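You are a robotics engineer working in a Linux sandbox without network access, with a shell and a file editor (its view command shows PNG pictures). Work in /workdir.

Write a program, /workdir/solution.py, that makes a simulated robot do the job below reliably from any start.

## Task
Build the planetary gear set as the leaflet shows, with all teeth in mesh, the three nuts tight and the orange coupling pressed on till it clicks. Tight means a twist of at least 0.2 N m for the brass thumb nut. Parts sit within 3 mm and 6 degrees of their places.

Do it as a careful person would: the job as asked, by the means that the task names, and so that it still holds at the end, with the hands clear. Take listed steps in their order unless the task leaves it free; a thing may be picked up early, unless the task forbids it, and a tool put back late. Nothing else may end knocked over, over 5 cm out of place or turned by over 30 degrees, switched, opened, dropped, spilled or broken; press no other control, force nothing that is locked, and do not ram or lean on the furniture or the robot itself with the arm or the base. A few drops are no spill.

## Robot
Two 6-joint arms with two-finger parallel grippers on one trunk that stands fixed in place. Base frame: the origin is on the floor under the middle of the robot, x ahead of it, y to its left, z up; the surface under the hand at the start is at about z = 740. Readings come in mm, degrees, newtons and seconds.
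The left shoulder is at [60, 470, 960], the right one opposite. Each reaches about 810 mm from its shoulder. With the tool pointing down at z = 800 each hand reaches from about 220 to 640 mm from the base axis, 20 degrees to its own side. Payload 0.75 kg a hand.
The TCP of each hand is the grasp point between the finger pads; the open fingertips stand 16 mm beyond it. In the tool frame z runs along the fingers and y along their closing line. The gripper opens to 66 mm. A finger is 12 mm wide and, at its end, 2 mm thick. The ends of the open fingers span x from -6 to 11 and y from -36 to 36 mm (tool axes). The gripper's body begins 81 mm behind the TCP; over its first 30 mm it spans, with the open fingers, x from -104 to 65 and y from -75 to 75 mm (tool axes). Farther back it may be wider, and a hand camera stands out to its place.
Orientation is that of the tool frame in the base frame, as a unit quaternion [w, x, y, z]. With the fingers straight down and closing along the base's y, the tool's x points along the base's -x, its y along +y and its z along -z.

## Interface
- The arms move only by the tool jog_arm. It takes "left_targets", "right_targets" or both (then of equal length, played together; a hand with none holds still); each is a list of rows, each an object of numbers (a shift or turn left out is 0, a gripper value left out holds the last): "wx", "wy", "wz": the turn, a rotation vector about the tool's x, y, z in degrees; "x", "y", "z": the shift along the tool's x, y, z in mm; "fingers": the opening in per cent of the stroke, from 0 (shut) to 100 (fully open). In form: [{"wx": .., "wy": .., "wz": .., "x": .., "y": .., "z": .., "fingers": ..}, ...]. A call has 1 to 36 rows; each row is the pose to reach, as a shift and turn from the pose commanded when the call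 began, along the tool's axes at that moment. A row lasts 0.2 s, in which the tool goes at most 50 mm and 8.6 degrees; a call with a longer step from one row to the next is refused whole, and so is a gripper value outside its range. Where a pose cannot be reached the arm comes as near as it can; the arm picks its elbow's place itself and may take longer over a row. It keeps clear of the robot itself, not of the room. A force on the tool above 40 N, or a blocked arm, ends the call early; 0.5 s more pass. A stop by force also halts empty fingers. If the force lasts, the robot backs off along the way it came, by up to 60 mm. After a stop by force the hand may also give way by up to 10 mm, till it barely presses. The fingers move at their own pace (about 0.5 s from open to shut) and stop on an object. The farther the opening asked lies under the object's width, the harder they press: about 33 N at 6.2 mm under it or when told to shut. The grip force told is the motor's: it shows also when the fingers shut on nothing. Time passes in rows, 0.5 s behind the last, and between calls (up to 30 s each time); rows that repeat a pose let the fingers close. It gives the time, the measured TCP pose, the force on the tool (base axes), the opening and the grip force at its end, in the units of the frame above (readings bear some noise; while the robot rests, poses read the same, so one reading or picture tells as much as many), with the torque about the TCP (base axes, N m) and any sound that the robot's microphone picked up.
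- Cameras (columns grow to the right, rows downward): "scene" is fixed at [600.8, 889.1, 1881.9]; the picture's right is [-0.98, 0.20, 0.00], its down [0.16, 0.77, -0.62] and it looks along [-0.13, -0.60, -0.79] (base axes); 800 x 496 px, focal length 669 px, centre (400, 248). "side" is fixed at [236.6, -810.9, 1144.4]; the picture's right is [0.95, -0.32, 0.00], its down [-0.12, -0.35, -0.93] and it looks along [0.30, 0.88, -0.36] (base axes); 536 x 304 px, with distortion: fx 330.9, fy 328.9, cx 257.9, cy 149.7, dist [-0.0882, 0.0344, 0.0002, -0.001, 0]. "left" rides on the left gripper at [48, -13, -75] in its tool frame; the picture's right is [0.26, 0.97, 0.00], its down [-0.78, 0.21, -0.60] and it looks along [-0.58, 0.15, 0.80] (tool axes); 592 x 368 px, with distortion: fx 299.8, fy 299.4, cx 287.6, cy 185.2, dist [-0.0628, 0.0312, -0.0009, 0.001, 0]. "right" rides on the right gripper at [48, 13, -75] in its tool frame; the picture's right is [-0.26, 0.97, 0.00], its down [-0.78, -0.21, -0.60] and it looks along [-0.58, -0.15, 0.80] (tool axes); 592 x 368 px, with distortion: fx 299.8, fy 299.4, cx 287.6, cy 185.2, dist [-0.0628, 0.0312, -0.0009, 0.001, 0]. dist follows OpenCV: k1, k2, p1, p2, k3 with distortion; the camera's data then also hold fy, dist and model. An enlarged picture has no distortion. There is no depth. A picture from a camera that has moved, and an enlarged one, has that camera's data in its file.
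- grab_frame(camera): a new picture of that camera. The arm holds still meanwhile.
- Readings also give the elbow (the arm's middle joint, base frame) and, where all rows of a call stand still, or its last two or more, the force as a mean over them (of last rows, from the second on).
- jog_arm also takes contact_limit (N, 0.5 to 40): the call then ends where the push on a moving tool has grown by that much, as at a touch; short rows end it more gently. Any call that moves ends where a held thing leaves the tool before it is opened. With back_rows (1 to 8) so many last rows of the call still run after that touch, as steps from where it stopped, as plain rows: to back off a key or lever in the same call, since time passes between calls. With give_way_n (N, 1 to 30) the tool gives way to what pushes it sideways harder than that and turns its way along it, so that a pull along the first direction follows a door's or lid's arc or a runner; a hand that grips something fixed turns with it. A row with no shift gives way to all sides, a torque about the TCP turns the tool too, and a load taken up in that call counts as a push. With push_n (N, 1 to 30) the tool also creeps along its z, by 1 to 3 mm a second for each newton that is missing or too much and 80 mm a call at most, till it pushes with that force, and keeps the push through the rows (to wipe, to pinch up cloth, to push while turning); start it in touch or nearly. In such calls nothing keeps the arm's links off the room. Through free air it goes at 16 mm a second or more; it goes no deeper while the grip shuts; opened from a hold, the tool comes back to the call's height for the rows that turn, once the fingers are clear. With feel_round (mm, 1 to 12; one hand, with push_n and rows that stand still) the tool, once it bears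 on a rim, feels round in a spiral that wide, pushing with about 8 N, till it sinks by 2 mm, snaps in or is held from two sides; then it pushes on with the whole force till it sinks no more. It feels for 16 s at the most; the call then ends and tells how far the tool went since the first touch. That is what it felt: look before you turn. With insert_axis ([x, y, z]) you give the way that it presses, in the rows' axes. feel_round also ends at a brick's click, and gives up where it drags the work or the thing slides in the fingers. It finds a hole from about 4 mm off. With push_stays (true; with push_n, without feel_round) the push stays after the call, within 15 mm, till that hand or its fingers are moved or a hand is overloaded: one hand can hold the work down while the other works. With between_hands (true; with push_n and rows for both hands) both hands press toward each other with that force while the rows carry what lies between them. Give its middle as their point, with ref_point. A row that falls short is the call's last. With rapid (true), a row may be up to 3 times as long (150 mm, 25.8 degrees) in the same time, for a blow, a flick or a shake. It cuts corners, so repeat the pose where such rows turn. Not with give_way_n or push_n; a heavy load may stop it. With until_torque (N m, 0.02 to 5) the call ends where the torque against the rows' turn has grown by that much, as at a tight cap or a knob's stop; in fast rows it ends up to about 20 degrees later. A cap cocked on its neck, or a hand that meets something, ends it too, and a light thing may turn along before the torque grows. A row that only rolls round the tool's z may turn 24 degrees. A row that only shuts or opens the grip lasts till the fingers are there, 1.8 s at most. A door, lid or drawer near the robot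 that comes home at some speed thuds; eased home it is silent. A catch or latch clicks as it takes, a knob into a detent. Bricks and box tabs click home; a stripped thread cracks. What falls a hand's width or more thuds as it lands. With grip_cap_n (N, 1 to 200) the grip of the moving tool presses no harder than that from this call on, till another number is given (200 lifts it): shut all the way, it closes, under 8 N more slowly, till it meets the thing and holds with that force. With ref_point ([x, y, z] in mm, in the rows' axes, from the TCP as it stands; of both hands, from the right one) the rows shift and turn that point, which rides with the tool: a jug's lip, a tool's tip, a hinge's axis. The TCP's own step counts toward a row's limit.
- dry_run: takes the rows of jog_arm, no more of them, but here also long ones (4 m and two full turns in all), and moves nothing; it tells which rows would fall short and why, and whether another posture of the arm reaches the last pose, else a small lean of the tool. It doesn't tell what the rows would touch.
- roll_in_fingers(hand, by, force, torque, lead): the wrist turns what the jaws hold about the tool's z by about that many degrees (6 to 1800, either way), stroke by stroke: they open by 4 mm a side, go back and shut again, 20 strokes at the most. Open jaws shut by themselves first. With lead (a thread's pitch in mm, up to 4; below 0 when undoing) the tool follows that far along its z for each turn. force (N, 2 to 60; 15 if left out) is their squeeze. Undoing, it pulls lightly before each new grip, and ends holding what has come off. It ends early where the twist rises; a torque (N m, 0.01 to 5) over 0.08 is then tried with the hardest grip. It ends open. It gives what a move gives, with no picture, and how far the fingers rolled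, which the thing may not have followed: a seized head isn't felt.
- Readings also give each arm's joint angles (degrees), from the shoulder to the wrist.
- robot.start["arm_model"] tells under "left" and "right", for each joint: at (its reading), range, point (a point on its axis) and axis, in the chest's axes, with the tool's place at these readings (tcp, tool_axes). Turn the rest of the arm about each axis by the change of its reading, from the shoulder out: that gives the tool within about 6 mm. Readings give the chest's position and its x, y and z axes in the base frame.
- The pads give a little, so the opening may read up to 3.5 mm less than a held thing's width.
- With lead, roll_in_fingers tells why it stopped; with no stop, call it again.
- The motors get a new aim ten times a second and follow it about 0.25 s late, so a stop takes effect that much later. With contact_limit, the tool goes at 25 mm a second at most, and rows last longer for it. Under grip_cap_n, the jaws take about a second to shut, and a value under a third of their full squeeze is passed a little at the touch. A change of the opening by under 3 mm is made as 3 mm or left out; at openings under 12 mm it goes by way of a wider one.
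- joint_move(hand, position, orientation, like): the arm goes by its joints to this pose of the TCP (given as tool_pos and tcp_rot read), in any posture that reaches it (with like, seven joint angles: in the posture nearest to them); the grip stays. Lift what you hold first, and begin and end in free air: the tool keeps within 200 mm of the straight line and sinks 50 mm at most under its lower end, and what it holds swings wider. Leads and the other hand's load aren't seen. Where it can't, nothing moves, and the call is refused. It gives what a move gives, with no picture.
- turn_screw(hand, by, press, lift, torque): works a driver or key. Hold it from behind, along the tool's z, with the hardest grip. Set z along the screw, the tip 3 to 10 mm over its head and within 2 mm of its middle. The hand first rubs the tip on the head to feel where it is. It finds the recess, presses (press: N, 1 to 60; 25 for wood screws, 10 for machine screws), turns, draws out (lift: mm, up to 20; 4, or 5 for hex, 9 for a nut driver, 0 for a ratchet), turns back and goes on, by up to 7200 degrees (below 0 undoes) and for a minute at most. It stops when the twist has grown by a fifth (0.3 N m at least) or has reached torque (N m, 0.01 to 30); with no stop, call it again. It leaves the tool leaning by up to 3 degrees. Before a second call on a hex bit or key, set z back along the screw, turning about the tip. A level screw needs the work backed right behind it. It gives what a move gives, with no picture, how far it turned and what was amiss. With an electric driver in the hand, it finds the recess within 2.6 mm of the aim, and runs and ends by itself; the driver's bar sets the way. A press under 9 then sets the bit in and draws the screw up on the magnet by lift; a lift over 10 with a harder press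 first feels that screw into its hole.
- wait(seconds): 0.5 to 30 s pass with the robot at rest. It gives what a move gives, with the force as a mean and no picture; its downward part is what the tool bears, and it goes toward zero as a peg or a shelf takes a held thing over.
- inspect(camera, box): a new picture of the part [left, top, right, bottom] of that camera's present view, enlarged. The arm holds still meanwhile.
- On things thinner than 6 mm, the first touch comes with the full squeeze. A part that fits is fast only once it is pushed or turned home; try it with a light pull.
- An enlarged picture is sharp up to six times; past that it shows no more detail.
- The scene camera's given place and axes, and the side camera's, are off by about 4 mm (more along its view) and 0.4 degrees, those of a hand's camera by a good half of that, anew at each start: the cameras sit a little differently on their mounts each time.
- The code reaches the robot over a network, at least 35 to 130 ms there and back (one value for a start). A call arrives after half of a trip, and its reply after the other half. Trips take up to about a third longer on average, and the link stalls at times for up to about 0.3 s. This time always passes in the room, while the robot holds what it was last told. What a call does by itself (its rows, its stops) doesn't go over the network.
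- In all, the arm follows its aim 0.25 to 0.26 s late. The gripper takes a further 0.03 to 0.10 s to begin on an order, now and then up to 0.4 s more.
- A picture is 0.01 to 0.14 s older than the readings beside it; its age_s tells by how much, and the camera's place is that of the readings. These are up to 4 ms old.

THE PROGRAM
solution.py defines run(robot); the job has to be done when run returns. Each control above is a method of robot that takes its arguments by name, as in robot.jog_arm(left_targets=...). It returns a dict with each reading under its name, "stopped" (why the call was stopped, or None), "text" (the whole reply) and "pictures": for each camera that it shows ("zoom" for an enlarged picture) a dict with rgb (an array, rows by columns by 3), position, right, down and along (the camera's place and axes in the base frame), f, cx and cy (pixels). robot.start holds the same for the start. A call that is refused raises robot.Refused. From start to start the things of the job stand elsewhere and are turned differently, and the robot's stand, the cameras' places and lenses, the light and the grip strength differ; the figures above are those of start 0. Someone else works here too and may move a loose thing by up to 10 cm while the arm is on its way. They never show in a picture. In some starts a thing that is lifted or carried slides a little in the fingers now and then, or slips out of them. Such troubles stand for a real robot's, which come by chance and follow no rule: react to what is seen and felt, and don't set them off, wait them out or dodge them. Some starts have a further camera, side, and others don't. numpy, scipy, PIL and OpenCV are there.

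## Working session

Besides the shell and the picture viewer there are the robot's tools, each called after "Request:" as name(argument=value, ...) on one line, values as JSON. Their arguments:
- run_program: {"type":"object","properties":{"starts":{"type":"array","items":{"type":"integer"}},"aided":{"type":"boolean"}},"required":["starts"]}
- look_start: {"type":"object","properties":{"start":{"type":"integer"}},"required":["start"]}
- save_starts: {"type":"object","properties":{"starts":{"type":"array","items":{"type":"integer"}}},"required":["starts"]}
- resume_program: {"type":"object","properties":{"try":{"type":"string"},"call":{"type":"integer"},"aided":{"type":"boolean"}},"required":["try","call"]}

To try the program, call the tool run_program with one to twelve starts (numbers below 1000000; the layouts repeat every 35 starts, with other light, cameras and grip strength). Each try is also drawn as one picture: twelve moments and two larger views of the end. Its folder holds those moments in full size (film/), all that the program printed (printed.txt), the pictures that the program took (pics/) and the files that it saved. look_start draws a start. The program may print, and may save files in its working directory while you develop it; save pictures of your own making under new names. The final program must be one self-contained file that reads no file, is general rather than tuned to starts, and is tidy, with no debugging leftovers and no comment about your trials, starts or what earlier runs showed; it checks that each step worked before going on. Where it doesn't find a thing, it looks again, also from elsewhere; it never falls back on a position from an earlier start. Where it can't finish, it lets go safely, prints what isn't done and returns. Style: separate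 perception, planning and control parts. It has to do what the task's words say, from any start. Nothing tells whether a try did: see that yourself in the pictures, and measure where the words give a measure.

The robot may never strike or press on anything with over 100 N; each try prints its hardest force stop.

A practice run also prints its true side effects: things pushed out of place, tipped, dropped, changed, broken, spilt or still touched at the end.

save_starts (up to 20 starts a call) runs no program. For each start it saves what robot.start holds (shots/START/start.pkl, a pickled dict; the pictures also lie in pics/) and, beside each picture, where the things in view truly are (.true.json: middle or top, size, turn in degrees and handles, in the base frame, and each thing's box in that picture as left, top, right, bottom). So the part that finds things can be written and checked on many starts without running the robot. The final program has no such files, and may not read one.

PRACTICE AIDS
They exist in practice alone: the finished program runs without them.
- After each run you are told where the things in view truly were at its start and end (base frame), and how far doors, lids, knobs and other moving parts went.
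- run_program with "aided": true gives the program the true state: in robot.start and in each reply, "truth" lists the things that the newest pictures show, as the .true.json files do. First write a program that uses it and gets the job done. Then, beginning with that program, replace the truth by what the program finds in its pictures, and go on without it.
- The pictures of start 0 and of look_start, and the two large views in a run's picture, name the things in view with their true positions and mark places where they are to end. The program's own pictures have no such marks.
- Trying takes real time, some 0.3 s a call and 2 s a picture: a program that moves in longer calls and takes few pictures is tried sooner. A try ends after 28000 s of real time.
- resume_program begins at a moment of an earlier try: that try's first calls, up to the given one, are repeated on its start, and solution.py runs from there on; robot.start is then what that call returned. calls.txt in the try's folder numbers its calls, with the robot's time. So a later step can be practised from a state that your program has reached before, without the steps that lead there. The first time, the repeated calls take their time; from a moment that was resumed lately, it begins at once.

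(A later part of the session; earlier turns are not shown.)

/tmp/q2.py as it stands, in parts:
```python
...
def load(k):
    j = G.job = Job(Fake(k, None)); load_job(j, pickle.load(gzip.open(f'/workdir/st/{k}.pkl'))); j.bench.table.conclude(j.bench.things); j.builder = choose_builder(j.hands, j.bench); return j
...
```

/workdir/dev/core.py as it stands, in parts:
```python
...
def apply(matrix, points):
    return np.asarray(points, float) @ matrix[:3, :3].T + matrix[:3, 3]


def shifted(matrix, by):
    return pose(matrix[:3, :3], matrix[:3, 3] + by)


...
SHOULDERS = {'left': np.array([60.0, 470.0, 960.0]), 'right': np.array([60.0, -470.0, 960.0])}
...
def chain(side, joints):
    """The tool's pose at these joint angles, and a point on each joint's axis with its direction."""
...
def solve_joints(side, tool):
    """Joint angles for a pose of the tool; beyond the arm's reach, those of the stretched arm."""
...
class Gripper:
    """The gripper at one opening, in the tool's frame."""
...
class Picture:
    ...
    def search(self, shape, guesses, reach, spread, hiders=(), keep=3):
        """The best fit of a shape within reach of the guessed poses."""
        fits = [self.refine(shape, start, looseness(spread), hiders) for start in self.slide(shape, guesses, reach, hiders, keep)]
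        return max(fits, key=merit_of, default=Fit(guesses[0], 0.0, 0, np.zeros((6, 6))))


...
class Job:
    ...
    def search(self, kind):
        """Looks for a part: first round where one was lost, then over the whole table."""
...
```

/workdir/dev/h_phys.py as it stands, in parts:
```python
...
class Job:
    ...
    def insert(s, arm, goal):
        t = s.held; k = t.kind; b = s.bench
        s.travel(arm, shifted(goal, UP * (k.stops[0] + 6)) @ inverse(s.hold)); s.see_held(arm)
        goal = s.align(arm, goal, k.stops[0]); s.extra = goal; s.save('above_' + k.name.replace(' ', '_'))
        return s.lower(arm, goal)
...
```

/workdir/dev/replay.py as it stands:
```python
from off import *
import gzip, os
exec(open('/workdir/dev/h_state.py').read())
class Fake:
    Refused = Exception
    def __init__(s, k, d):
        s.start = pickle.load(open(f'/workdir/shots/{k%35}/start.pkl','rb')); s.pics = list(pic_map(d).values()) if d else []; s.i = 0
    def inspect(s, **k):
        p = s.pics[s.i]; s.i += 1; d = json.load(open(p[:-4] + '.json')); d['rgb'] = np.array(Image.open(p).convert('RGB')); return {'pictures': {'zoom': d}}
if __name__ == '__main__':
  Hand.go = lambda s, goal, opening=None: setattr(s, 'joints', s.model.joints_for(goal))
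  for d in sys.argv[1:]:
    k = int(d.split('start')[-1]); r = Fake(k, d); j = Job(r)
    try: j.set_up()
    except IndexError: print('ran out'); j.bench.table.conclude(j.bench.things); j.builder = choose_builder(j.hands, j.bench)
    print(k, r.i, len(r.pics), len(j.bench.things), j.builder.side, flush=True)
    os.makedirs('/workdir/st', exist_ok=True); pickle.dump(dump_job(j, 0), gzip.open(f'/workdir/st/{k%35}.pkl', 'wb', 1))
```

Request:
run_program(starts=[0,1])

```text
start 0: the program ran to its end; ended at 31 s after 260 calls; force stops 0; side effects: none; picture: runs/045_start0/film.png
truly, at the start (base frame, mm): gear housing middle [489.0, 44.0, 790.0], turned -92.0 degrees; large bearing middle [431.0, 230.0, 746.0], turned -111.0 degrees; planet carrier middle [472.0, 442.0, 762.0], turned 176.0 degrees; planet pin middle [543.0, 169.0, 756.0], turned -72.0 degrees; bronze bush middle [491.0, 276.0, 749.0], turned 170.0 degrees; planet gear middle [297.0, 392.0, 748.0], turned -13.0 degrees; planet pin middle [671.0, 353.0, 756.0], turned -100.0 degrees; bronze bush middle [373.0, 359.0, 749.0], turned -44.0 degrees; planet gear middle [324.0, -14.0, 748.0], turned -109.0 degrees; planet pin middle [438.0, 351.0, 756.0], turned 20.0 degrees; bronze bush middle [477.0, 369.0, 749.0], turned 54.0 degrees; planet gear middle [404.0, 308.0, 748.0], turned 176.0 degrees; ring gear middle [522.0, -142.0, 749.0], turned 6.0 degrees; sun gear shaft middle [278.0, 331.0, 775.0], turned 134.0 degrees; carrier top middle [599.0, -301.0, 745.0], turned 168.0 degrees; housing cover middle [318.0, -160.0, 756.0], turned -86.0 degrees
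truly, at the end (base frame, mm): gear housing middle [489.0, 44.0, 790.0], turned -92.0 degrees; large bearing middle [431.0, 230.0, 746.0], turned -111.0 degrees; planet carrier middle [472.0, 442.0, 762.0], turned 176.0 degrees; planet pin middle [543.0, 169.0, 756.0], turned -72.0 degrees; bronze bush middle [491.0, 276.0, 749.0], turned 170.0 degrees; planet gear middle [297.0, 392.0, 748.0], turned -13.0 degrees; planet pin middle [671.0, 353.0, 756.0], turned -100.0 degrees; bronze bush middle [373.0, 359.0, 749.0], turned -44.0 degrees; planet gear middle [324.0, -14.0, 748.0], turned -109.0 degrees; planet pin middle [438.0, 351.0, 756.0], turned 20.0 degrees; bronze bush middle [477.0, 369.0, 749.0], turned 54.0 degrees; planet gear middle [404.0, 308.0, 748.0], turned 176.0 degrees; ring gear middle [522.0, -142.0, 749.0], turned 6.0 degrees; sun gear shaft middle [278.0, 331.0, 775.0], turned 134.0 degrees; carrier top middle [599.0, -301.0, 745.0], turned 168.0 degrees; housing cover middle [318.0, -160.0, 756.0], turned -86.0 degrees

start 1: the program ran to its end; ended at 34 s after 260 calls; force stops 0; side effects: none; picture: runs/045_start1/film.png
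truly, at the start (base frame, mm): gear housing middle [481.0, 157.0, 790.0], turned -93.0 degrees; large bearing middle [362.0, 578.0, 746.0], turned -2.0 degrees; planet carrier middle [451.0, 393.0, 762.0], turned 17.0 degrees; planet pin middle [664.0, 554.0, 756.0], turned 63.0 degrees; bronze bush middle [634.0, 187.0, 749.0], turned 168.0 degrees; planet gear middle [376.0, 503.0, 748.0], turned 103.0 degrees; planet pin middle [592.0, 316.0, 756.0], turned -123.0 degrees; bronze bush middle [368.0, 384.0, 749.0], turned -138.0 degrees; planet gear middle [284.0, 470.0, 748.0], turned -98.0 degrees; planet pin middle [590.0, 162.0, 756.0], turned -52.0 degrees; bronze bush middle [363.0, 181.0, 749.0], turned 62.0 degrees; planet gear middle [353.0, 254.0, 748.0], turned 53.0 degrees; ring gear middle [546.0, -64.0, 749.0], turned 13.0 degrees; sun gear shaft middle [279.0, 390.0, 775.0], turned -138.0 degrees; carrier top middle [427.0, -276.0, 745.0], turned 95.0 degrees; housing cover middle [347.0, -86.0, 756.0], turned 148.0 degrees
truly, at the end (base frame, mm): gear housing middle [481.0, 157.0, 790.0], turned -93.0 degrees; large bearing middle [362.0, 578.0, 746.0], turned -2.0 degrees; planet carrier middle [451.0, 393.0, 762.0], turned 17.0 degrees; planet pin middle [664.0, 554.0, 756.0], turned 63.0 degrees; bronze bush middle [634.0, 187.0, 749.0], turned 168.0 degrees; planet gear middle [376.0, 503.0, 748.0], turned 103.0 degrees; planet pin middle [592.0, 316.0, 756.0], turned -123.0 degrees; bronze bush middle [368.0, 384.0, 749.0], turned -138.0 degrees; planet gear middle [284.0, 470.0, 748.0], turned -98.0 degrees; planet pin middle [590.0, 162.0, 756.0], turned -52.0 degrees; bronze bush middle [363.0, 181.0, 749.0], turned 62.0 degrees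; planet gear middle [353.0, 254.0, 748.0], turned 53.0 degrees; ring gear middle [546.0, -64.0, 749.0], turned 13.0 degrees; sun gear shaft middle [279.0, 390.0, 775.0], turned -138.0 degrees; carrier top middle [427.0, -276.0, 745.0], turned 95.0 degrees; housing cover middle [347.0, -86.0, 756.0], turned 148.0 degrees
```

```bash
cd /workdir; python - <<'E'
import pickle,re,collections
D=pickle.load(open('runs/045_start0/keep.pkl','rb'))+pickle.load(open('runs/045_start1/keep.pkl','rb'))
print(len(D))
for d in D[:4]: print(d[0], d[1][0][:3,3].round(), d[2][:600]); print()
c=collections.Counter()
for d in D:
    for m in set(re.findall(r"row \d+: ([^;]*);", d[2])): c[m]+=1
print(c)
E
```

```text
520
left [370.  39. 789.] left hand would fall short: row 20, 21, 22, 23, 24, 25, 26, 27, 28, 29, 30, 31, 32 (row 20: the arm would meet the robot's body; short by 3.0 mm and 0.0 degrees; no clear posture reaches the last pose from here)

left [370. 139. 769.] left hand would fall short: row 17, 18, 19, 20, 21, 22, 23, 24, 25, 26, 27, 28, 29, 30, 31, 32 (row 17: the arm would meet the robot's body; short by 4.0 mm and 0.0 degrees; no clear posture reaches the last pose from here)

left [370. 278. 775.] left hand would fall short: row 15, 16, 17, 18, 19, 20, 21, 22, 23, 24, 25, 26, 27, 28, 29, 30, 31, 32 (row 15: the arm would meet the robot's body; short by 4.0 mm and 0.0 degrees; no clear posture reaches the last pose from here)

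left [370. 229. 895.] every row is in reach

Counter({"the arm would meet the robot's body": 323, 'the arm would meet the other arm': 11, "the arm can't take that pose from this posture": 1})
```

```bash
cd /workdir; cat > dev/keep.py <<'E'
import pickle,re,sys
sys.path.insert(0,'/workdir/dev')
from core import *
np.set_printoptions(precision=0,suppress=True,linewidth=200)
D=pickle.load(open('/workdir/runs/045_start0/keep.pkl','rb'))+pickle.load(open('/workdir/runs/045_start1/keep.pkl','rb'))
B=[];FREE=[]
for side,poses,text in D:
    m=re.search(r"row (\d+): ([^;]*); short by ([\d.]+)",text)
    if not m: FREE+= [(side,p) for p in poses]; continue
    k=int(m.group(1))-1
    FREE+=[(side,p) for p in poses[:k]]
    if 'body' in m.group(2) and k>1:
        B.append((side,shifted(poses[k],[float(m.group(3)),0,0])))
if __name__=='__main__':
    print(len(B),len(FREE))
    rows=[]
    for side,p in B:
        s=np.sign(SHOULDERS[side][1])
        j=solve_joints(side,p); _,pts,_=chain(side,j)
        U=apply(p,Gripper.UNDERSIDE)
        k=U[:,0].argmin()
        rows.append(np.r_[p[0,3],s*p[1,3],p[2,3], U[k]*[1,s,1],k, pts[4]*[1,s,1], j])
    rows=np.array(rows); 
    for r in rows[np.argsort(rows[:,1])][::5]: print(r)
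E
python dev/keep.py
```

```text
323 12071
[ 231. -125.  773.  163.  -82.  850.    2.  262.  -12.  934.  -67.   52.   72.  -41.   34.   68.]
[ 248. -105.  794.  153. -109.  852.    7.  198.  -42.  976.   75.   48.   69.  -14.   41.   32.]
[241. -68. 780. 156. -24. 838.   5. 228.  12. 963. -70.  42.  84.  -9.  30.  18.]
[280. -58. 803. 186. -32. 795.   8. 132. -61. 937.  82.  54.  67. -54.  66. 110.]
[255. -51. 756. 169. -31. 824.   7. 243. -11. 951.  69.  48.  75.   1.  45.  -5.]
[ 212.  -44.  806.  164.  -53.  935.   11.  294.   40.  967.   61.   42.   83.   45.   52. -101.]
[226. -34. 796. 154. -93. 898.  10. 249.   0. 991. -68.  42.  78. -12.  54.  62.]
[227. -28. 794. 144. -10. 842.   9. 192.  -6. 989.  75.  41.  82. -11.  49.  49.]
[237. -18. 779. 157. -32. 855.   2. 237. -18. 979. -70.  46.  73.   0.  61.  29.]
[205. -10. 785. 112.  -9. 887.  10. 245.   3. 981. -68.  43.  79. -14.  60. 102.]
[240.  -0. 775. 158.   8. 851.   5. 240.  -0. 974. -69.  44.  79.   0.  58.   7.]
[232.   4. 763. 159. -53. 864.  10. 256.  38. 958. -66.  41.  88. -14.  45.  69.]
[ 279.   12.  771.  182.   17.  763.    8.  139.   62.  904.  -79.   41.  104.   83.   40. -129.]
[218.  15. 799. 110. -14. 880.  10. 218.  15. 998. -71.  38.  86.   0.  57.  79.]
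[ 208.   23.  806.  134.   22.  870.    9.  208.   23. 1006.   72.   35.   89.    0.   57.   50.]
[274.  29. 795. 177.  25. 787.   8. 134. -20. 929.  81.  48.  81. -50.  72. 126.]
[210.  32. 774. 179. 112. 844.   2. 309. 142. 908. -53.  40. 105. -69.  51. 133.]
[207.  35. 770. 158.  33. 899.  10. 300. 106. 932. -57.  39.  99. -49.  51. 121.]
[ 272.   36.  810.  175.   34.  802.    9.  131.  -10.  943.  -82.   44.   85.   51.   71. -126.]
[209.  40. 798. 136.  45. 862.   8. 209.  40. 998.  71.  33.  93.   0.  53.  89.]
[227.  52. 756. 119.  24. 837.  10. 227.  52. 956. -68.  38.  95.   0.  47.  83.]
[234.  58. 778. 163.  77. 842.   9. 234.  58. 977.  67.  35.  96.   0.  49.  30.]
[ 216.   61.  807.  144.   47.  871.    8.  216.   61. 1007.   69.   30.   98.    0.   52.  103.]
[ 278.   68.  781.  175.  100.  811.    7.  148.   -3.  914.  -80.   48.   85.   48.   73. -133.]
[277.  79. 786. 180.  86. 779.   8. 132.  46. 920.  80.  40. 100. -58.  61. 133.]
[ 215.   84.  831.  138.   58.  907.    2.  215.   84. 1031.  -68.   24.  103.    0.   53.   22.]
[ 262.   89.  763.  172.  138.  808.    5.  237.  204.  924.  -56.   28.  127. -127.   15.  145.]
[203.  93. 781. 180. 112. 915.  10. 335. 160. 915. -48.  39. 104. -53.  65. 140.]
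[209. 103. 819. 114. 120. 831.   8.  92.  89. 981.  85.  25. 113. -47.  54. 125.]
[196. 111. 762. 149. 122. 891.  10. 305. 155. 923. -52.  36. 108. -43.  56. 137.]
[236. 115. 787. 156. 133. 863.   5. 236. 115. 987. -64.  26. 109.   0.  44.  19.]
[245. 124. 769. 157. 117. 838.   5. 222. 158. 965. -63.  24. 120.   3.  24.  -9.]
[213. 127. 805. 122. 112. 835.   9. 133. 138. 987.  78.  19. 123. -40.  36. 102.]
[ 272.  134.  756.  174.  165.  801.    7.  225.  241.  918.   54.   26.  135.  157.   18. -168.]
[239. 139. 761. 158. 153. 837.   5. 239. 139. 961. -62.  28. 114.   0.  38.  18.]
[238. 147. 768. 162. 115. 844.   5. 238. 147. 968. -61.  26. 116.   0.  38. -13.]
[231. 155. 793. 158. 183. 873.   2. 250. 192. 989. -56.  19. 123. -19.  34.  78.]
[234. 160. 798. 142. 160. 829.   8. 156. 136. 981.  74.  21. 121. -36.  44. 118.]
[221. 165. 767. 148. 161. 831.   9. 221. 165. 967.  62.  23. 122.   0.  35.  43.]
[ 207.  167.  819.  112.  147.  831.    8.   90.  176.  981.  -84.   15.  133.   59.   42. -129.]
[ 208.  170.  842.  128.  185.  918.    2.  208.  170. 1041.  -64.   10.  122.    0.   47.   56.]
[204. 178. 829. 108. 186. 841.   8.  89. 153. 991.  85.  16. 128. -47.  53. 132.]
[ 267.  191.  784.  170.  188.  796.    9.  156.  154.  946.  -73.   25.  125.   55.   46. -136.]
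[254. 194. 764. 174. 221. 812.   8. 212. 194. 959.  61.  21. 128. -24.  27.  83.]
[224. 199. 815. 148. 215. 895.   4. 234. 279. 998.  48.   7. 140.  49.  24. -93.]
[221. 203. 815. 151. 237. 895.   2. 249. 280. 998. -45.   8. 138. -46.  31. 104.]
[ 274.  213.  759.  179.  230.  771.    9.  158.  199.  920.  -70.   26.  134.   75.   36. -146.]
[234. 216. 755. 161. 211. 819.   8. 234. 216. 955. -56.  21. 130.   0.  29. -37.]
[233. 224. 803. 147. 244. 872.   5. 205. 193. 999.  62.  14. 129. -17.  43. 123.]
[246. 227. 764. 158. 235. 833.   7. 229. 265. 960.  50.  16. 139.  14.  14. -29.]
[239. 232. 758. 163. 263. 834.   5. 239. 232. 958.  53.  20. 132.   0.  28. 101.]
[216. 237. 766. 143. 249. 830.   9. 216. 237. 965. -56.  16. 136.   0.  28. -69.]
[220. 248. 776. 147. 243. 840.   8. 220. 248. 976. -54.  13. 137.   0.  29. -36.]
[238. 257. 765. 158. 277. 841.   5. 238. 257. 964. -50.  16. 137.   0.  27.  34.]
[ 258.  260.  784.  157.  274.  829.    7.  170.  183.  946.  -69.   23.  130.   45.   51. -147.]
[ 245.  266.  756.  166.  287.  832.    7.  245.  266.  956.  -48.   18.  137.    0.   25. -103.]
[ 217.  272.  829.  118.  298.  874.    7.  120.  206.  991.  -77.   10.  138.   42.   55. -143.]
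[ 270.  278.  775.  168.  287.  820.    7.  185.  197.  936.  -65.   24.  132.   47.   49. -149.]
[248. 288. 775. 172. 314. 852.   2. 253. 405. 937. -19.  16. 152. -90.  34. 160.]
[ 233.  291.  793.  141.  284.  824.    8.  154.  310.  976.  -60.    4.  155.   77.   18. -121.]
[234. 296. 766. 163. 276. 830.   8. 234. 296. 965.  45.  13. 143.   0.  24.  83.]
[255. 302. 765. 172. 287. 813.   9. 214. 309. 960.  46.  12. 148. -34.  13.  71.]
[223. 310. 796. 151. 296. 860.   9. 223. 310. 995. -44.   4. 146.   0.  30. -78.]
[ 216.  317.  817.  133.  333.  866.    8.  180.  338. 1013.  -48.   -8.  156.   10.   21.  -26.]
[ 226.  328.  820.  144.  332.  896.    7.  226.  328. 1019.   40.   -3.  147.    0.   36.  -32.]
```

```bash
cd /workdir; cat > dev/keep2.py <<'E'
from keep import *
from scipy.optimize import least_squares
U=Gripper.UNDERSIDE
grp=np.array([0,0,1,1,1,1,1,1,2,2,3,3,4,4])
PB=np.array([apply(p,U) for s,p in B])
def margin(v,P):
    f=np.interp(P[...,2],[750,800,850,900,1000],v[:5])
    return (P[...,0]-f-np.r_[v[5],0,v[6:9]][grp]).min(-1)
r=least_squares(lambda v: margin(v,PB), [190,180,160,150,130,0,0,-30,0],loss='soft_l1',f_scale=5)
np.set_printoptions(precision=0)
print(r.x); m=margin(r.x,PB); print(np.percentile(m,[0,5,25,50,75,90,95,99,100]))
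for i in np.argsort(-m)[:12]:
    s,p=B[i]; print(round(m[i]), s, p[:3,3], p[:3,2].round(2).tolist(), 'wrist', chain(s,solve_joints(s,p))[1][4], 'elbow', chain(s,solve_joints(s,p))[1][2])
E
cd dev; python keep2.py
```

```text
[ 171.  183.  157.  141. -255.   15.  -18.  -43.    1.]
[-74. -16.  -5.   0.   4.   9.  14.  21.  34.]
34 right [ 307. -111.  759.] [0.72, 0.19, -0.67] wrist [ 163. -148.  893.] elbow [ 128. -258. 1170.]
22 right [280.  58. 803.] [0.74, -0.02, -0.67] wrist [132.  61. 937.] elbow [  97. -195. 1089.]
21 left [277.  25. 793.] [0.59, 0.02, -0.81] wrist [160.  22. 955.] elbow [ 111.  240. 1155.]
21 left [277. 107. 773.] [0.59, -0.05, -0.81] wrist [160. 118. 934.] elbow [ 116.  273. 1187.]
20 right [ 276. -246.  772.] [0.59, 0.03, -0.81] wrist [ 159. -252.  934.] elbow [ 125. -327. 1222.]
20 right [ 277. -154.  794.] [0.59, -0.04, -0.81] wrist [ 160. -146.  956.] elbow [ 112. -300. 1209.]
18 left [268.  58. 777.] [0.41, -0.0, -0.91] wrist [187.  59. 960.] elbow [ 125.  260. 1173.]
18 right [277.  57. 793.] [0.57, 0.13, -0.81] wrist [163.  30. 955.] elbow [ 112. -215. 1121.]
17 left [272. 124. 801.] [0.54, -0.22, -0.81] wrist [163. 168. 962.] elbow [ 113.  316. 1219.]
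17 left [274. 213. 759.] [0.58, 0.07, -0.81] wrist [158. 199. 920.] elbow [ 123.  295. 1203.]
16 right [ 277. -192.  785.] [0.57, 0.15, -0.81] wrist [ 164. -222.  947.] elbow [ 119. -328. 1224.]
15 right [ 270. -292.  764.] [0.4, 0.04, -0.91] wrist [ 189. -301.  946.] elbow [ 141. -364. 1235.]
```

```bash
cd /workdir/dev; cat > keep3.py <<'E'
from keep import *
U=Gripper.UNDERSIDE[:10]
PB=np.array([apply(p,U) for s,p in B])
for zs,xs in (([800,850,900,1000],[195,170,153,100]),([810,900,1000],[192,155,100]),([820,980],[188,110])):
    m=(PB[...,0]-np.interp(PB[...,2],zs,xs)).min(-1); print(np.percentile(m,[0,5,25,50,75,90,95,99,100]))
for i in np.argsort(-m)[:8]:
    s,p=B[i]; print(round(m[i]), s, p[:3,3], p[:3,2].round(2).tolist(), p[:3,0].round(2).tolist(), 'wrist', chain(s,solve_joints(s,p))[1][4], 'elbow', chain(s,solve_joints(s,p))[1][2])
import json,glob
xs=[]
for f in glob.glob('/workdir/shots/*/pics/*scene*.true.json')+glob.glob('/workdir/shots/*/*scene*.true.json'):
    t=json.load(open(f)); t=t if isinstance(t,list) else t.get('things',t)
    for x in t:
        p=x.get('middle') or x.get('top'); xs.append((round(p[0]),round(p[1]),x.get('name')))
print(sorted(set(xs))[:25])
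E
python keep3.py
```

```text
[-104.  -41.  -27.  -16.  -11.   -5.   -2.    5.   15.]
[-108.  -45.  -30.  -18.  -13.   -8.   -4.    2.   18.]
[-105.  -43.  -27.  -15.   -9.   -4.   -1.    3.   22.]
22 right [ 307. -111.  759.] [0.72, 0.19, -0.67] [-0.65, -0.17, -0.74] wrist [ 163. -148.  893.] elbow [ 128. -258. 1170.]
7 left [205. -10. 785.] [-0.2, -0.06, -0.98] [0.93, 0.29, -0.21] wrist [245.   3. 981.] elbow [ 151.  239. 1139.]
4 right [ 289. -160.  767.] [0.7, -0.25, -0.67] [-0.63, 0.22, -0.74] wrist [ 149. -111.  900.] elbow [ 115. -249. 1164.]
3 right [ 217. -312.  822.] [-0.21, 0.55, -0.81] [0.29, -0.75, -0.59] wrist [ 259. -422.  984.] elbow [ 136. -451. 1256.]
3 right [214. -35. 825.] [-0.22, 0.34, -0.91] [0.49, -0.77, -0.41] wrist [ 257. -104. 1008.] elbow [ 149. -305. 1202.]
3 right [ 212. -313.  841.] [-0.48, 0.57, -0.67] [0.43, -0.51, -0.74] wrist [ 307. -427.  975.] elbow [ 174. -450. 1243.]
2 left [211. 295. 845.] [-0.28, -0.52, -0.81] [0.38, 0.71, -0.59] wrist [ 266.  399. 1006.] elbow [ 115.  451. 1260.]
2 right [217. -32. 776.] [-0.18, 0.1, -0.98] [0.87, -0.45, -0.21] wrist [254. -51. 971.] elbow [ 157. -261. 1162.]Traceback (most recent call last):
  File "/workdir/dev/keep3.py", line 13, in <module>
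    p=x.get('middle') or x.get('top'); xs.append((round(p[0]),round(p[1]),x.get('name')))
                                                        ~^^^
TypeError: 'NoneType' object is not subscriptable
```

```bash
cd /workdir; python - <<'E'
import json,glob
xs=[]
for f in glob.glob('/workdir/shots/*/pics/*scene*.true.json')+glob.glob('/workdir/shots/*/*scene*.true.json'):
    t=json.load(open(f)); t=t if isinstance(t,list) else t.get('things',t)
    for x in t:
        p=x.get('middle') or x.get('top')
        if p: xs.append((round(p[0]),round(p[1]),x.get('name'),f.split('/')[3]))
print(len(xs)); print(sorted(set(xs))[:25])
E
ls shots | tr '\n' ' '; cat dev/plansim.py
```

```text
0
[]
0 1 10 11 12 13 14 15 16 17 18 19 2 20 21 22 23 24 25 26 27 28 29 3 30 31 32 33 34 4 5 6 7 8 9 from replay import *
import time
notes = []
def follow(s, path, free=True, forces=None, **o):
    w = s.held.kind.weight if s.held else 0; bad = set(); last = s.joints
    for t in path:
        q = s.model.joints_for(t)
        if not s.model.reaches(t): bad.add('lim%d' % np.argmax((q < JOINT_LOW) | (q > JOINT_HIGH)))
        if shoulder_load(s.side, q, w) > 11.6: bad.add('load')
        if np.abs(q - last).max() > 14: bad.add('jump%d' % np.abs(q - last).argmax())
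        last = q
        pts = np.vstack([s.bench.obstacles(s.held, G.target), s.bench.table.clutter])
        if G.check and Gripper(66 if not s.held else s.held.kind.grip[0]).clearance(t, pts) < 2: bad.add('close')
        if s.held and len(s.bench.table.clutter):
            B = apply(t @ s.hold, s.held.kind.bounds); c = s.bench.table.clutter
            if np.any((np.linalg.norm(B[:, None, :2] - c[:, :2], axis=2) < 8)): bad.add('clutter')
    s.joints = last; G.rows += len(path)
    if bad: notes.append('!' + ','.join(bad))
class G: target = None; check = True; rows = 0
Arm.follow = follow; Arm.anchor = lambda s: None; Arm.look = lambda s, *a: None; Hand.stopped = lambda s, r: r
def take(s, thing, grasp):
    G.target = thing; s.hover(thing, grasp); t = grasp_pose(thing.kind, thing.pose, *grasp[1:]); s.joints = s.model.joints_for(t); s.held = thing; s.hold = inverse(t) @ thing.pose
    s.joints = s.model.joints_for(within_reach(s.model, shifted(t, UP * 35), thing.kind.weight))
def put(s, goal, h):
    s.travel(s.over(goal, h)); t = s.held; t.pose = goal; s.joints = s.model.joints_for(within_reach(s.model, s.over(goal, 70))); s.held = None; return t
def nm(t): return t.kind.name.split()[0][:4] if t.kind in (RING, SUN, LARGE_BEARING, SMALL_BEARING) else t.kind.name.split()[-1][:4]
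def carry(s, m):
    notes.append('%s:carry-%s(%.0f>%.0f c%.1f l%d)' % (s.side[0], nm(m.thing), reach_of(s.side, m.thing.position), reach_of(s.side, m.goal[:3, 3]), m.cost, m.grasp.lean)); take(s, m.thing, m.grasp); put(s, m.goal, 25)
def mount(s, m):
    if m.cost > 2.5 or s is not G.job.builder: notes.append('%s:%s(%.0f c%.1f l%d)' % (s.side[0], nm(m.thing), reach_of(s.side, m.thing.position), m.cost, m.grasp.lean))
    take(s, m.thing, m.grasp); s.bench.set_mounted(put(s, m.goal, m.thing.kind.catches[0] + 7))
Hand.carry = carry; Builder.mount = mount
odrag = Job.drag
def drag(j, p):
    notes.append('%s:DRAG-%s(%.0f>%.0f c%.1f l%d)' % (p.arm.side[0], nm(p.thing), reach_of(p.arm.side, p.thing.position), reach_of(p.arm.side, p.goal[:3, 3]), p.cost, p.grasp.lean))
    G.target = p.thing; p.arm.hover(p.thing, p.grasp)
    if p.thing is j.bench.housing: j.bench.place_housing(p.goal)
    else: p.thing.pose = p.goal
Job.drag = drag
if __name__ == '__main__':
  for k in map(int, sys.argv[1:]):
    j = G.job = Job(Fake(k, None)); load_job(j, pickle.load(gzip.open(f'/workdir/st/{k}.pkl'))); notes.clear(); t0 = time.time(); G.rows = 0
    j.bench.table.conclude(j.bench.things); j.builder = choose_builder(j.hands, j.bench); im = map_image(j.bench, 2)
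    try: j.build(); end = 'OK'
    except Unfinished as e: end = 'FAIL ' + str(e)
    cv2.imwrite(f'/workdir/v/p{k}.png', np.hstack([im, map_image(j.bench, 2)]))
    print(k, j.builder.side, end, '%.0fs' % (time.time() - t0), G.rows, ' '.join(notes), flush=True)
```

```bash
cd /workdir; find shots/3 | head; python - <<'E'
import json,glob
xs=[]
for f in glob.glob('/workdir/shots/*/**/*scene*.true.json',recursive=True):
    t=json.load(open(f))
    if not xs: print(str(t)[:400])
    t=t if isinstance(t,list) else t.get('things',t)
    for x in t:
        p=x.get('middle') or x.get('top')
        if p: xs.append((round(p[0]),round(p[1]),x.get('name'),f.split('/')[3]))
print(len(xs)); print(sorted(set(xs))[:25])
E
```

```text
shots/3
shots/3/start.pkl
shots/3/pics
shots/3/pics/000_scene.png
shots/3/pics/000_left.json
shots/3/pics/000_left.png
shots/3/pics/000_side.true.json
shots/3/pics/000_scene.json
shots/3/pics/000_scene.true.json
shots/3/pics/000_right.true.json
{'time_s': 0.0, 'things': [{'name': 'gear housing', 'centre': [573.0, 16.0, 790.0], 'size': [168.0, 160.0, 101.0], 'yaw': 94.0, 'tilt': 0, 'foot_top_z': [740.0, 841.0], 'box': [346, 205, 446, 297]}, {'name': 'large bearing', 'centre': [345.0, 217.0, 746.0], 'size': [42.0, 42.0, 12.0], 'yaw': 165.0, 'tilt': 0, 'foot_top_z': [740.0, 752.0], 'box': [466, 356, 491, 381]}, {'name': 'planet carrier', 'c
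{'time_s': 0.0, 'things': [{'name': 'gear housing', 'centre': [484.0, 49.0, 790.0], 'size': [168.0, 160.0, 101.0], 'yaw': -88.0, 'tilt': 0, 'foot_top_z': [740.0, 841.0], 'box': [308, 203, 419, 302]}, {'name': 'large bearing', 'centre': [346.0, 225.0, 746.0], 'size': [42.0, 42.0, 12.0], 'yaw': 179.0, 'tilt': 0, 'foot_top_z': [740.0, 752.0], 'box': [408, 338, 436, 364]}, {'name': 'planet carrier', '
{'time_s': 0.0, 'things': [{'name': 'gear housing', 'centre': [492.0, 153.0, 790.0], 'size': [168.0, 160.0, 101.0], 'yaw': -92.0, 'tilt': 0, 'foot_top_z': [740.0, 841.0], 'box': [317, 206, 417, 288]}, {'name': 'large bearing', 'centre': [323.0, 147.0, 746.0], 'size': [42.0, 42.0, 12.0], 'yaw': -24.0, 'tilt': 0, 'foot_top_z': [740.0, 752.0], 'box': [430, 268, 450, 284]}, {'name': 'planet carrier', 
{'time_s': 0.0, 'things': [{'name': 'gear housing', 'centre': [447.0, 3.0, 790.0], 'size': [168.0, 160.0, 101.0], 'yaw': -88.0, 'tilt': 0, 'foot_top_z': [740.0, 841.0], 'box': [314, 188, 413, 280]}, {'name': 'large bearing', 'centre': [308.0, -9.0, 746.0], 'size': [42.0, 42.0, 12.0], 'yaw': 106.0, 'tilt': 0, 'foot_top_z': [740.0, 752.0], 'box': [405, 206, 424, 222]}, {'name': 'planet carrier', 'ce
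{'time_s': 0.0, 'things': [{'name': 'gear housing', 'centre': [516.0, -10.0, 790.0], 'size': [168.0, 160.0, 101.0], 'yaw': -83.0, 'tilt': 0, 'foot_top_z': [740.0, 841.0], 'box': [327, 184, 450, 289]}, {'name': 'large bearing', 'centre': [455.0, 314.0, 746.0], 'size': [42.0, 42.0, 12.0], 'yaw': -2.0, 'tilt': 0, 'foot_top_z': [740.0, 752.0], 'box': [292, 159, 313, 174]}, {'name': 'planet carrier', '
{'time_s': 0.0, 'things': [{'name': 'gear housing', 'centre': [486.0, -68.0, 790.0], 'size': [168.0, 160.0, 101.0], 'yaw': -85.0, 'tilt': 0, 'foot_top_z': [740.0, 841.0], 'box': [344, 210, 420, 284]}, {'name': 'large bearing', 'centre': [467.0, 224.0, 746.0], 'size': [42.0, 42.0, 12.0], 'yaw': -5.0, 'tilt': 0, 'foot_top_z': [740.0, 752.0], 'box': [338, 344, 359, 365]}, {'name': 'planet carrier', '
{'time_s': 0.0, 'things': [{'name': 'gear housing', 'centre': [505.0, -49.0, 790.0], 'size': [168.0, 160.0, 101.0], 'yaw': -91.0, 'tilt': 0, 'foot_top_z': [740.0, 841.0], 'box': [330, 189, 436, 286]}, {'name': 'large bearing', 'centre': [427.0, 128.0, 746.0], 'size': [42.0, 42.0, 12.0], 'yaw': 83.0, 'tilt': 0, 'foot_top_z': [740.0, 752.0], 'box': [292, 198, 312, 216]}, {'name': 'planet carrier', '
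{'time_s': 0.0, 'things': [{'name': 'gear housing', 'centre': [531.0, -8.0, 790.0], 'size': [168.0, 160.0, 101.0], 'yaw': -95.0, 'tilt': 0, 'foot_top_z': [740.0, 841.0], 'box': [339, 221, 441, 279]}, {'name': 'large bearing', 'centre': [446.0, 161.0, 746.0], 'size': [42.0, 42.0, 12.0], 'yaw': 1.0, 'tilt': 0, 'foot_top_z': [740.0, 752.0], 'box': [302, 208, 321, 225]}, {'name': 'planet carrier', 'ce
{'time_s': 0.0, 'things': [{'name': 'gear housing', 'centre': [445.0, 100.0, 790.0], 'size': [168.0, 160.0, 101.0], 'yaw': -95.0, 'tilt': 0, 'foot_top_z': [740.0, 841.0], 'box': [343, 205, 456, 311]}, {'name': 'large bearing', 'centre': [283.0, 121.0, 746.0], 'size': [42.0, 42.0, 12.0], 'yaw': 42.0, 'tilt': 0, 'foot_top_z': [740.0, 752.0], 'box': [464, 225, 486, 245]}, {'name': 'planet carrier', '
{'time_s': 0.0, 'things': [{'name': 'gear housing', 'centre': [505.0, 218.0, 790.0], 'size': [168.0, 160.0, 101.0], 'yaw': 93.0, 'tilt': 0, 'foot_top_z': [740.0, 841.0], 'box': [338, 191, 432, 277]}, {'name': 'large bearing', 'centre': [287.0, 228.0, 746.0], 'size': [42.0, 42.0, 12.0], 'yaw': 103.0, 'tilt': 0, 'foot_top_z': [740.0, 752.0], 'box': [468, 265, 488, 283]}, {'name': 'planet carrier', '
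{'time_s': 0.0, 'things': [{'name': 'gear housing', 'centre': [502.0, 111.0, 790.0], 'size': [168.0, 160.0, 101.0], 'yaw': -89.0, 'tilt': 0, 'foot_top_z': [740.0, 841.0], 'box': [303, 229, 396, 317]}, {'name': 'large bearing', 'centre': [347.0, 76.0, 746.0], 'size': [42.0, 42.0, 12.0], 'yaw': -113.0, 'tilt': 0, 'foot_top_z': [740.0, 752.0], 'box': [408, 252, 429, 269]}, {'name': 'planet carrier', 
{'time_s': 0.0, 'things': [{'name': 'gear housing', 'centre': [485.0, 154.0, 790.0], 'size': [168.0, 160.0, 101.0], 'yaw': -90.0, 'tilt': 0, 'foot_top_z': [740.0, 841.0], 'box': [296, 178, 401, 266]}, {'name': 'large bearing', 'centre': [446.0, 497.0, 746.0], 'size': [42.0, 42.0, 12.0], 'yaw': 9.0, 'tilt': 0, 'foot_top_z': [740.0, 752.0], 'box': [266, 343, 294, 368]}, {'name': 'planet carrier', 'c
{'time_s': 0.0, 'things': [{'name': 'gear housing', 'centre': [476.0, -56.0, 790.0], 'size': [168.0, 160.0, 101.0], 'yaw': -94.0, 'tilt': 0, 'foot_top_z': [740.0, 841.0], 'box': [321, 201, 416, 293]}, {'name': 'large bearing', 'centre': [287.0, 10.0, 746.0], 'size': [42.0, 42.0, 12.0], 'yaw': -168.0, 'tilt': 0, 'foot_top_z': [740.0, 752.0], 'box': [452, 239, 472, 257]}, {'name': 'planet carrier', 
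{'time_s': 0.0, 'things': [{'name': 'gear housing', 'centre': [506.0, 130.0, 790.0], 'size': [168.0, 160.0, 101.0], 'yaw': 89.0, 'tilt': 0, 'foot_top_z': [740.0, 841.0], 'box': [313, 181, 424, 276]}, {'name': 'large bearing', 'centre': [337.0, 349.0, 746.0], 'size': [42.0, 42.0, 12.0], 'yaw': -33.0, 'tilt': 0, 'foot_top_z': [740.0, 752.0], 'box': [389, 330, 415, 354]}, {'name': 'planet carrier', '
{'time_s': 0.0, 'things': [{'name': 'gear housing', 'centre': [504.0, 49.0, 790.0], 'size': [168.0, 160.0, 101.0], 'yaw': -94.0, 'tilt': 0, 'foot_top_z': [740.0, 841.0], 'box': [330, 196, 435, 287]}, {'name': 'large bearing', 'centre': [677.0, 280.0, 746.0], 'size': [42.0, 42.0, 12.0], 'yaw': 130.0, 'tilt': 0, 'foot_top_z': [740.0, 752.0], 'box': [241, 294, 264, 314]}, {'name': 'planet carrier', '
{'time_s': 0.0, 'things': [{'name': 'gear housing', 'centre': [456.0, 91.0, 790.0], 'size': [168.0, 160.0, 101.0], 'yaw': 83.0, 'tilt': 0, 'foot_top_z': [740.0, 841.0], 'box': [313, 191, 411, 279]}, {'name': 'large bearing', 'centre': [469.0, 314.0, 746.0], 'size': [42.0, 42.0, 12.0], 'yaw': 87.0, 'tilt': 0, 'foot_top_z': [740.0, 752.0], 'box': [300, 306, 321, 327]}, {'name': 'planet carrier', 'ce
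{'time_s': 0.0, 'things': [{'name': 'gear housing', 'centre': [486.0, 63.0, 790.0], 'size': [168.0, 160.0, 101.0], 'yaw': -1.0, 'tilt': 0, 'foot_top_z': [740.0, 841.0], 'box': [329, 182, 424, 271]}, {'name': 'large bearing', 'centre': [341.0, 437.0, 746.0], 'size': [42.0, 42.0, 12.0], 'yaw': 67.0, 'tilt': 0, 'foot_top_z': [740.0, 752.0], 'box': [388, 400, 413, 427]}, {'name': 'planet carrier', 'ce
{'time_s': 0.0, 'things': [{'name': 'gear housing', 'centre': [514.0, 133.0, 790.0], 'size': [168.0, 160.0, 101.0], 'yaw': 163.0, 'tilt': 0, 'foot_top_z': [740.0, 841.0], 'box': [340, 200, 467, 301]}, {'name': 'large bearing', 'centre': [438.0, 460.0, 746.0], 'size': [42.0, 42.0, 12.0], 'yaw': 27.0, 'tilt': 0, 'foot_top_z': [740.0, 752.0], 'box': [296, 378, 327, 406]}, {'name': 'planet carrier', '
{'time_s': 0.0, 'things': [{'name': 'gear housing', 'centre': [490.0, -14.0, 790.0], 'size': [168.0, 160.0, 101.0], 'yaw': -91.0, 'tilt': 0, 'foot_top_z': [740.0, 841.0], 'box': [325, 183, 422, 270]}, {'name': 'large bearing', 'centre': [287.0, -30.0, 746.0], 'size': [42.0, 42.0, 12.0], 'yaw': 82.0, 'tilt': 0, 'foot_top_z': [740.0, 752.0], 'box': [463, 236, 484, 254]}, {'name': 'planet carrier', '
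{'time_s': 0.0, 'things': [{'name': 'gear housing', 'centre': [508.0, 100.0, 790.0], 'size': [168.0, 160.0, 101.0], 'yaw': -18.0, 'tilt': 0, 'foot_top_z': [740.0, 841.0], 'box': [333, 212, 441, 302]}, {'name': 'large bearing', 'centre': [439.0, 249.0, 746.0], 'size': [42.0, 42.0, 12.0], 'yaw': -74.0, 'tilt': 0, 'foot_top_z': [740.0, 752.0], 'box': [372, 309, 394, 327]}, {'name': 'planet carrier', 
{'time_s': 0.0, 'things': [{'name': 'gear housing', 'centre': [503.0, 134.0, 790.0], 'size': [168.0, 160.0, 101.0], 'yaw': 3.0, 'tilt': 0, 'foot_top_z': [740.0, 841.0], 'box': [310, 182, 442, 271]}, {'name': 'large bearing', 'centre': [354.0, 168.0, 746.0], 'size': [42.0, 42.0, 12.0], 'yaw': -163.0, 'tilt': 0, 'foot_top_z': [740.0, 752.0], 'box': [281, 269, 307, 293]}, {'name': 'planet carrier', '
{'time_s': 0.0, 'things': [{'name': 'gear housing', 'centre': [489.0, 44.0, 790.0], 'size': [168.0, 160.0, 101.0], 'yaw': -92.0, 'tilt': 0, 'foot_top_z': [740.0, 841.0], 'box': [326, 210, 412, 295]}, {'name': 'large bearing', 'centre': [431.0, 230.0, 746.0], 'size': [42.0, 42.0, 12.0], 'yaw': -111.0, 'tilt': 0, 'foot_top_z': [740.0, 752.0], 'box': [403, 316, 425, 337]}, {'name': 'planet carrier', 
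{'time_s': 0.0, 'things': [{'name': 'gear housing', 'centre': [518.0, 43.0, 790.0], 'size': [168.0, 160.0, 101.0], 'yaw': -83.0, 'tilt': 0, 'foot_top_z': [740.0, 841.0], 'box': [306, 212, 407, 302]}, {'name': 'large bearing', 'centre': [397.0, 405.0, 746.0], 'size': [42.0, 42.0, 12.0], 'yaw': 28.0, 'tilt': 0, 'foot_top_z': [740.0, 752.0], 'box': [465, 372, 490, 394]}, {'name': 'planet carrier', 'c
{'time_s': 0.0, 'things': [{'name': 'gear housing', 'centre': [481.0, 50.0, 790.0], 'size': [168.0, 160.0, 101.0], 'yaw': 1.0, 'tilt': 0, 'foot_top_z': [740.0, 841.0], 'box': [379, 164, 472, 254]}, {'name': 'large bearing', 'centre': [404.0, 304.0, 746.0], 'size': [42.0, 42.0, 12.0], 'yaw': 163.0, 'tilt': 0, 'foot_top_z': [740.0, 752.0], 'box': [325, 166, 343, 181]}, {'name': 'planet carrier', 'ce
{'time_s': 0.0, 'things': [{'name': 'gear housing', 'centre': [492.0, 167.0, 790.0], 'size': [168.0, 160.0, 101.0], 'yaw': -87.0, 'tilt': 0, 'foot_top_z': [740.0, 841.0], 'box': [337, 205, 429, 287]}, {'name': 'large bearing', 'centre': [467.0, 314.0, 746.0], 'size': [42.0, 42.0, 12.0], 'yaw': -84.0, 'tilt': 0, 'foot_top_z': [740.0, 752.0], 'box': [367, 295, 389, 314]}, {'name': 'planet carrier', 
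{'time_s': 0.0, 'things': [{'name': 'gear housing', 'centre': [472.0, 23.0, 790.0], 'size': [168.0, 160.0, 101.0], 'yaw': -86.0, 'tilt': 0, 'foot_top_z': [740.0, 841.0], 'box': [335, 206, 412, 275]}, {'name': 'large bearing', 'centre': [438.0, 204.0, 746.0], 'size': [42.0, 42.0, 12.0], 'yaw': 54.0, 'tilt': 0, 'foot_top_z': [740.0, 752.0], 'box': [343, 287, 359, 302]}, {'name': 'planet carrier', 'c
{'time_s': 0.0, 'things': [{'name': 'gear housing', 'centre': [609.0, 64.0, 790.0], 'size': [168.0, 160.0, 101.0], 'yaw': 144.0, 'tilt': 0, 'foot_top_z': [740.0, 841.0], 'box': [319, 214, 400, 288]}, {'name': 'large bearing', 'centre': [475.0, 354.0, 746.0], 'size': [42.0, 42.0, 12.0], 'yaw': -152.0, 'tilt': 0, 'foot_top_z': [740.0, 752.0], 'box': [346, 352, 364, 369]}, {'name': 'planet carrier', 
{'time_s': 0.0, 'things': [{'name': 'gear housing', 'centre': [538.0, 95.0, 790.0], 'size': [168.0, 160.0, 101.0], 'yaw': -87.0, 'tilt': 0, 'foot_top_z': [740.0, 841.0], 'box': [369, 181, 462, 265]}, {'name': 'large bearing', 'centre': [732.0, 420.0, 746.0], 'size': [42.0, 42.0, 12.0], 'yaw': -34.0, 'tilt': 0, 'foot_top_z': [740.0, 752.0], 'box': [245, 303, 269, 324]}, {'name': 'planet carrier', '
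{'time_s': 0.0, 'things': [{'name': 'gear housing', 'centre': [555.0, 8.0, 790.0], 'size': [168.0, 160.0, 101.0], 'yaw': -90.0, 'tilt': 0, 'foot_top_z': [740.0, 841.0], 'box': [346, 187, 461, 284]}, {'name': 'large bearing', 'centre': [355.0, 365.0, 746.0], 'size': [42.0, 42.0, 12.0], 'yaw': -64.0, 'tilt': 0, 'foot_top_z': [740.0, 752.0], 'box': [405, 410, 437, 441]}, {'name': 'planet carrier', 'c
{'time_s': 0.0, 'things': [{'name': 'gear housing', 'centre': [522.0, 156.0, 790.0], 'size': [168.0, 160.0, 101.0], 'yaw': 19.0, 'tilt': 0, 'foot_top_z': [740.0, 841.0], 'box': [301, 197, 401, 279]}, {'name': 'large bearing', 'centre': [390.0, 464.0, 746.0], 'size': [42.0, 42.0, 12.0], 'yaw': -174.0, 'tilt': 0, 'foot_top_z': [740.0, 752.0], 'box': [285, 345, 310, 366]}, {'name': 'planet carrier', 
{'time_s': 0.0, 'things': [{'name': 'gear housing', 'centre': [484.0, -35.0, 790.0], 'size': [168.0, 160.0, 101.0], 'yaw': -84.0, 'tilt': 0, 'foot_top_z': [740.0, 841.0], 'box': [307, 192, 431, 295]}, {'name': 'large bearing', 'centre': [300.0, -51.0, 746.0], 'size': [42.0, 42.0, 12.0], 'yaw': -62.0, 'tilt': 0, 'foot_top_z': [740.0, 752.0], 'box': [291, 301, 317, 326]}, {'name': 'planet carrier', 
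{'time_s': 0.0, 'things': [{'name': 'gear housing', 'centre': [538.0, 54.0, 790.0], 'size': [168.0, 160.0, 101.0], 'yaw': -179.0, 'tilt': 0, 'foot_top_z': [740.0, 841.0], 'box': [352, 200, 459, 285]}, {'name': 'large bearing', 'centre': [415.0, 259.0, 746.0], 'size': [42.0, 42.0, 12.0], 'yaw': 153.0, 'tilt': 0, 'foot_top_z': [740.0, 752.0], 'box': [387, 326, 411, 349]}, {'name': 'planet carrier', 
{'time_s': 0.0, 'things': [{'name': 'gear housing', 'centre': [481.0, 157.0, 790.0], 'size': [168.0, 160.0, 101.0], 'yaw': -93.0, 'tilt': 0, 'foot_top_z': [740.0, 841.0], 'box': [365, 211, 464, 303]}, {'name': 'large bearing', 'centre': [362.0, 578.0, 746.0], 'size': [42.0, 42.0, 12.0], 'yaw': -2.0, 'tilt': 0, 'foot_top_z': [740.0, 752.0], 'box': [318, 421, 340, 444]}, {'name': 'planet carrier', '
{'time_s': 0.0, 'things': [{'name': 'gear housing', 'centre': [499.0, 10.0, 790.0], 'size': [168.0, 160.0, 101.0], 'yaw': -90.0, 'tilt': 0, 'foot_top_z': [740.0, 841.0], 'box': [286, 206, 394, 304]}, {'name': 'large bearing', 'centre': [376.0, 187.0, 746.0], 'size': [42.0, 42.0, 12.0], 'yaw': -42.0, 'tilt': 0, 'foot_top_z': [740.0, 752.0], 'box': [427, 285, 450, 305]}, {'name': 'planet carrier', '
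{'time_s': 0.0, 'things': [{'name': 'gear housing', 'centre': [497.0, 108.0, 790.0], 'size': [168.0, 160.0, 101.0], 'yaw': -87.0, 'tilt': 0, 'foot_top_z': [740.0, 841.0], 'box': [309, 207, 391, 281]}, {'name': 'large bearing', 'centre': [326.0, 202.0, 746.0], 'size': [42.0, 42.0, 12.0], 'yaw': -127.0, 'tilt': 0, 'foot_top_z': [740.0, 752.0], 'box': [416, 280, 437, 298]}, {'name': 'planet carrier',
0
[]
```

```bash
cd /workdir; python - <<'E'
import json,glob
xs=[]
for f in glob.glob('/workdir/shots/*/pics/*scene*.true.json'):
    for x in json.load(open(f))['things']:
        p=x.get('centre')
        if p: xs.append((round(p[0]),round(p[1]),x['name'][:12],f.split('/')[3]))
print(len(xs)); print(sorted(set(xs))[:14])
E
```

```text
560
[(252, 321, 'planet gear', '33'), (253, 299, 'planet gear', '21'), (255, 211, 'planet gear', '21'), (258, -50, 'bronze bush', '17'), (258, 246, 'planet pin', '23'), (259, 190, 'planet pin', '16'), (266, 29, 'sun gear sha', '6'), (270, 96, 'bronze bush', '8'), (271, 133, 'bronze bush', '5'), (271, 149, 'sun gear sha', '10'), (272, 22, 'sun gear sha', '16'), (274, 216, 'planet pin', '6'), (274, 219, 'planet gear', '30'), (274, 331, 'bronze bush', '6')]
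```

```bash
cd /workdir; grep -n "MOUNT.*\(planet gear\|ring\|sun\)" runs/040_start48/log.txt | cut -c1-120; dev/lg 040_start48 395 440 "align" | head -40
```

```text
65: 114  199.2 MOUNT left large bearing (331 348) cost 4.4 head -24 lean 0 -> (481 178)
170: 305  459.6 MOUNT left planet gear (398 428) cost 0.3 head -7 lean 0 -> (456 193)
183: 329  491.4 MOUNT left planet gear (489 600) cost 0.4 head 17 lean 0 -> (482 148)
195: 350  523.8 MOUNT left planet gear (332 509) cost 1.1 head 8 lean 0 -> (507 192)
220: 415  628.9 MOUNT left ring gear (373 13) cost 5.9 head -108 lean 18 -> (481 178)
239: 448  677.4 MOUNT left sun gear shaft (513 313) cost 0.0 head -19 lean 0 -> (481 178)
259: 481  729.4 MOUNT left sun gear shaft (515 318) cost 0.0 head -18 lean 0 -> (481 178)
322: 602  930.1 MOUNT left small bearing (320 38) cost 4.0 head -59 lean 0 -> (482 178)
 395 604.6 gripped w 12.6 F 33.0 err [0.5 -0.6 1.2]
 415 628.9 pulled [-202.4 56.1 0.] (373 13)
 415 628.9 MOUNT left ring gear (373 13) cost 5.9 head -108 lean 18 -> (481 178)
 417 639.3 loose 0.83 [1.8 4.6 -0.1 0. -0. 3.8]
 421 644.6 gripped w 12.0 F 32.5 err [-0.2 -0.1 -0.7]
 423 646.5 held 0.76 n74 [1.1 0.5 -0.4 0.7 0.8 1.7]
 425 651.5 held 0.73 n74 [0. 0. -0.2 0.2 0. -0.]
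 434 658.1 sink 40.0 [-1.1 -1.4 46.5 -0.2 0.5 0.2] F [-4.3 4.9 12.]
 436 662.2 held 0.75 n77 [-0.2 -0.1 -0.3 -0.1 0.4 -0.3]
 436 662.2 ! work 1.5 4 [0.7 0.8 42.5 0.2 0.3 0.2] F [1.2 -1.2 -3.]
 437 663.4 sink 40.0 [-0.5 -0.6 41.4 -0.1 0.1 0.3] F [-4.8 5.6 -2.]
 440 668.2 sink 10.5 [-1.9 -0.9 12. 0. 0.6 0.5] F [-2.1 1.4 -0.5]
```

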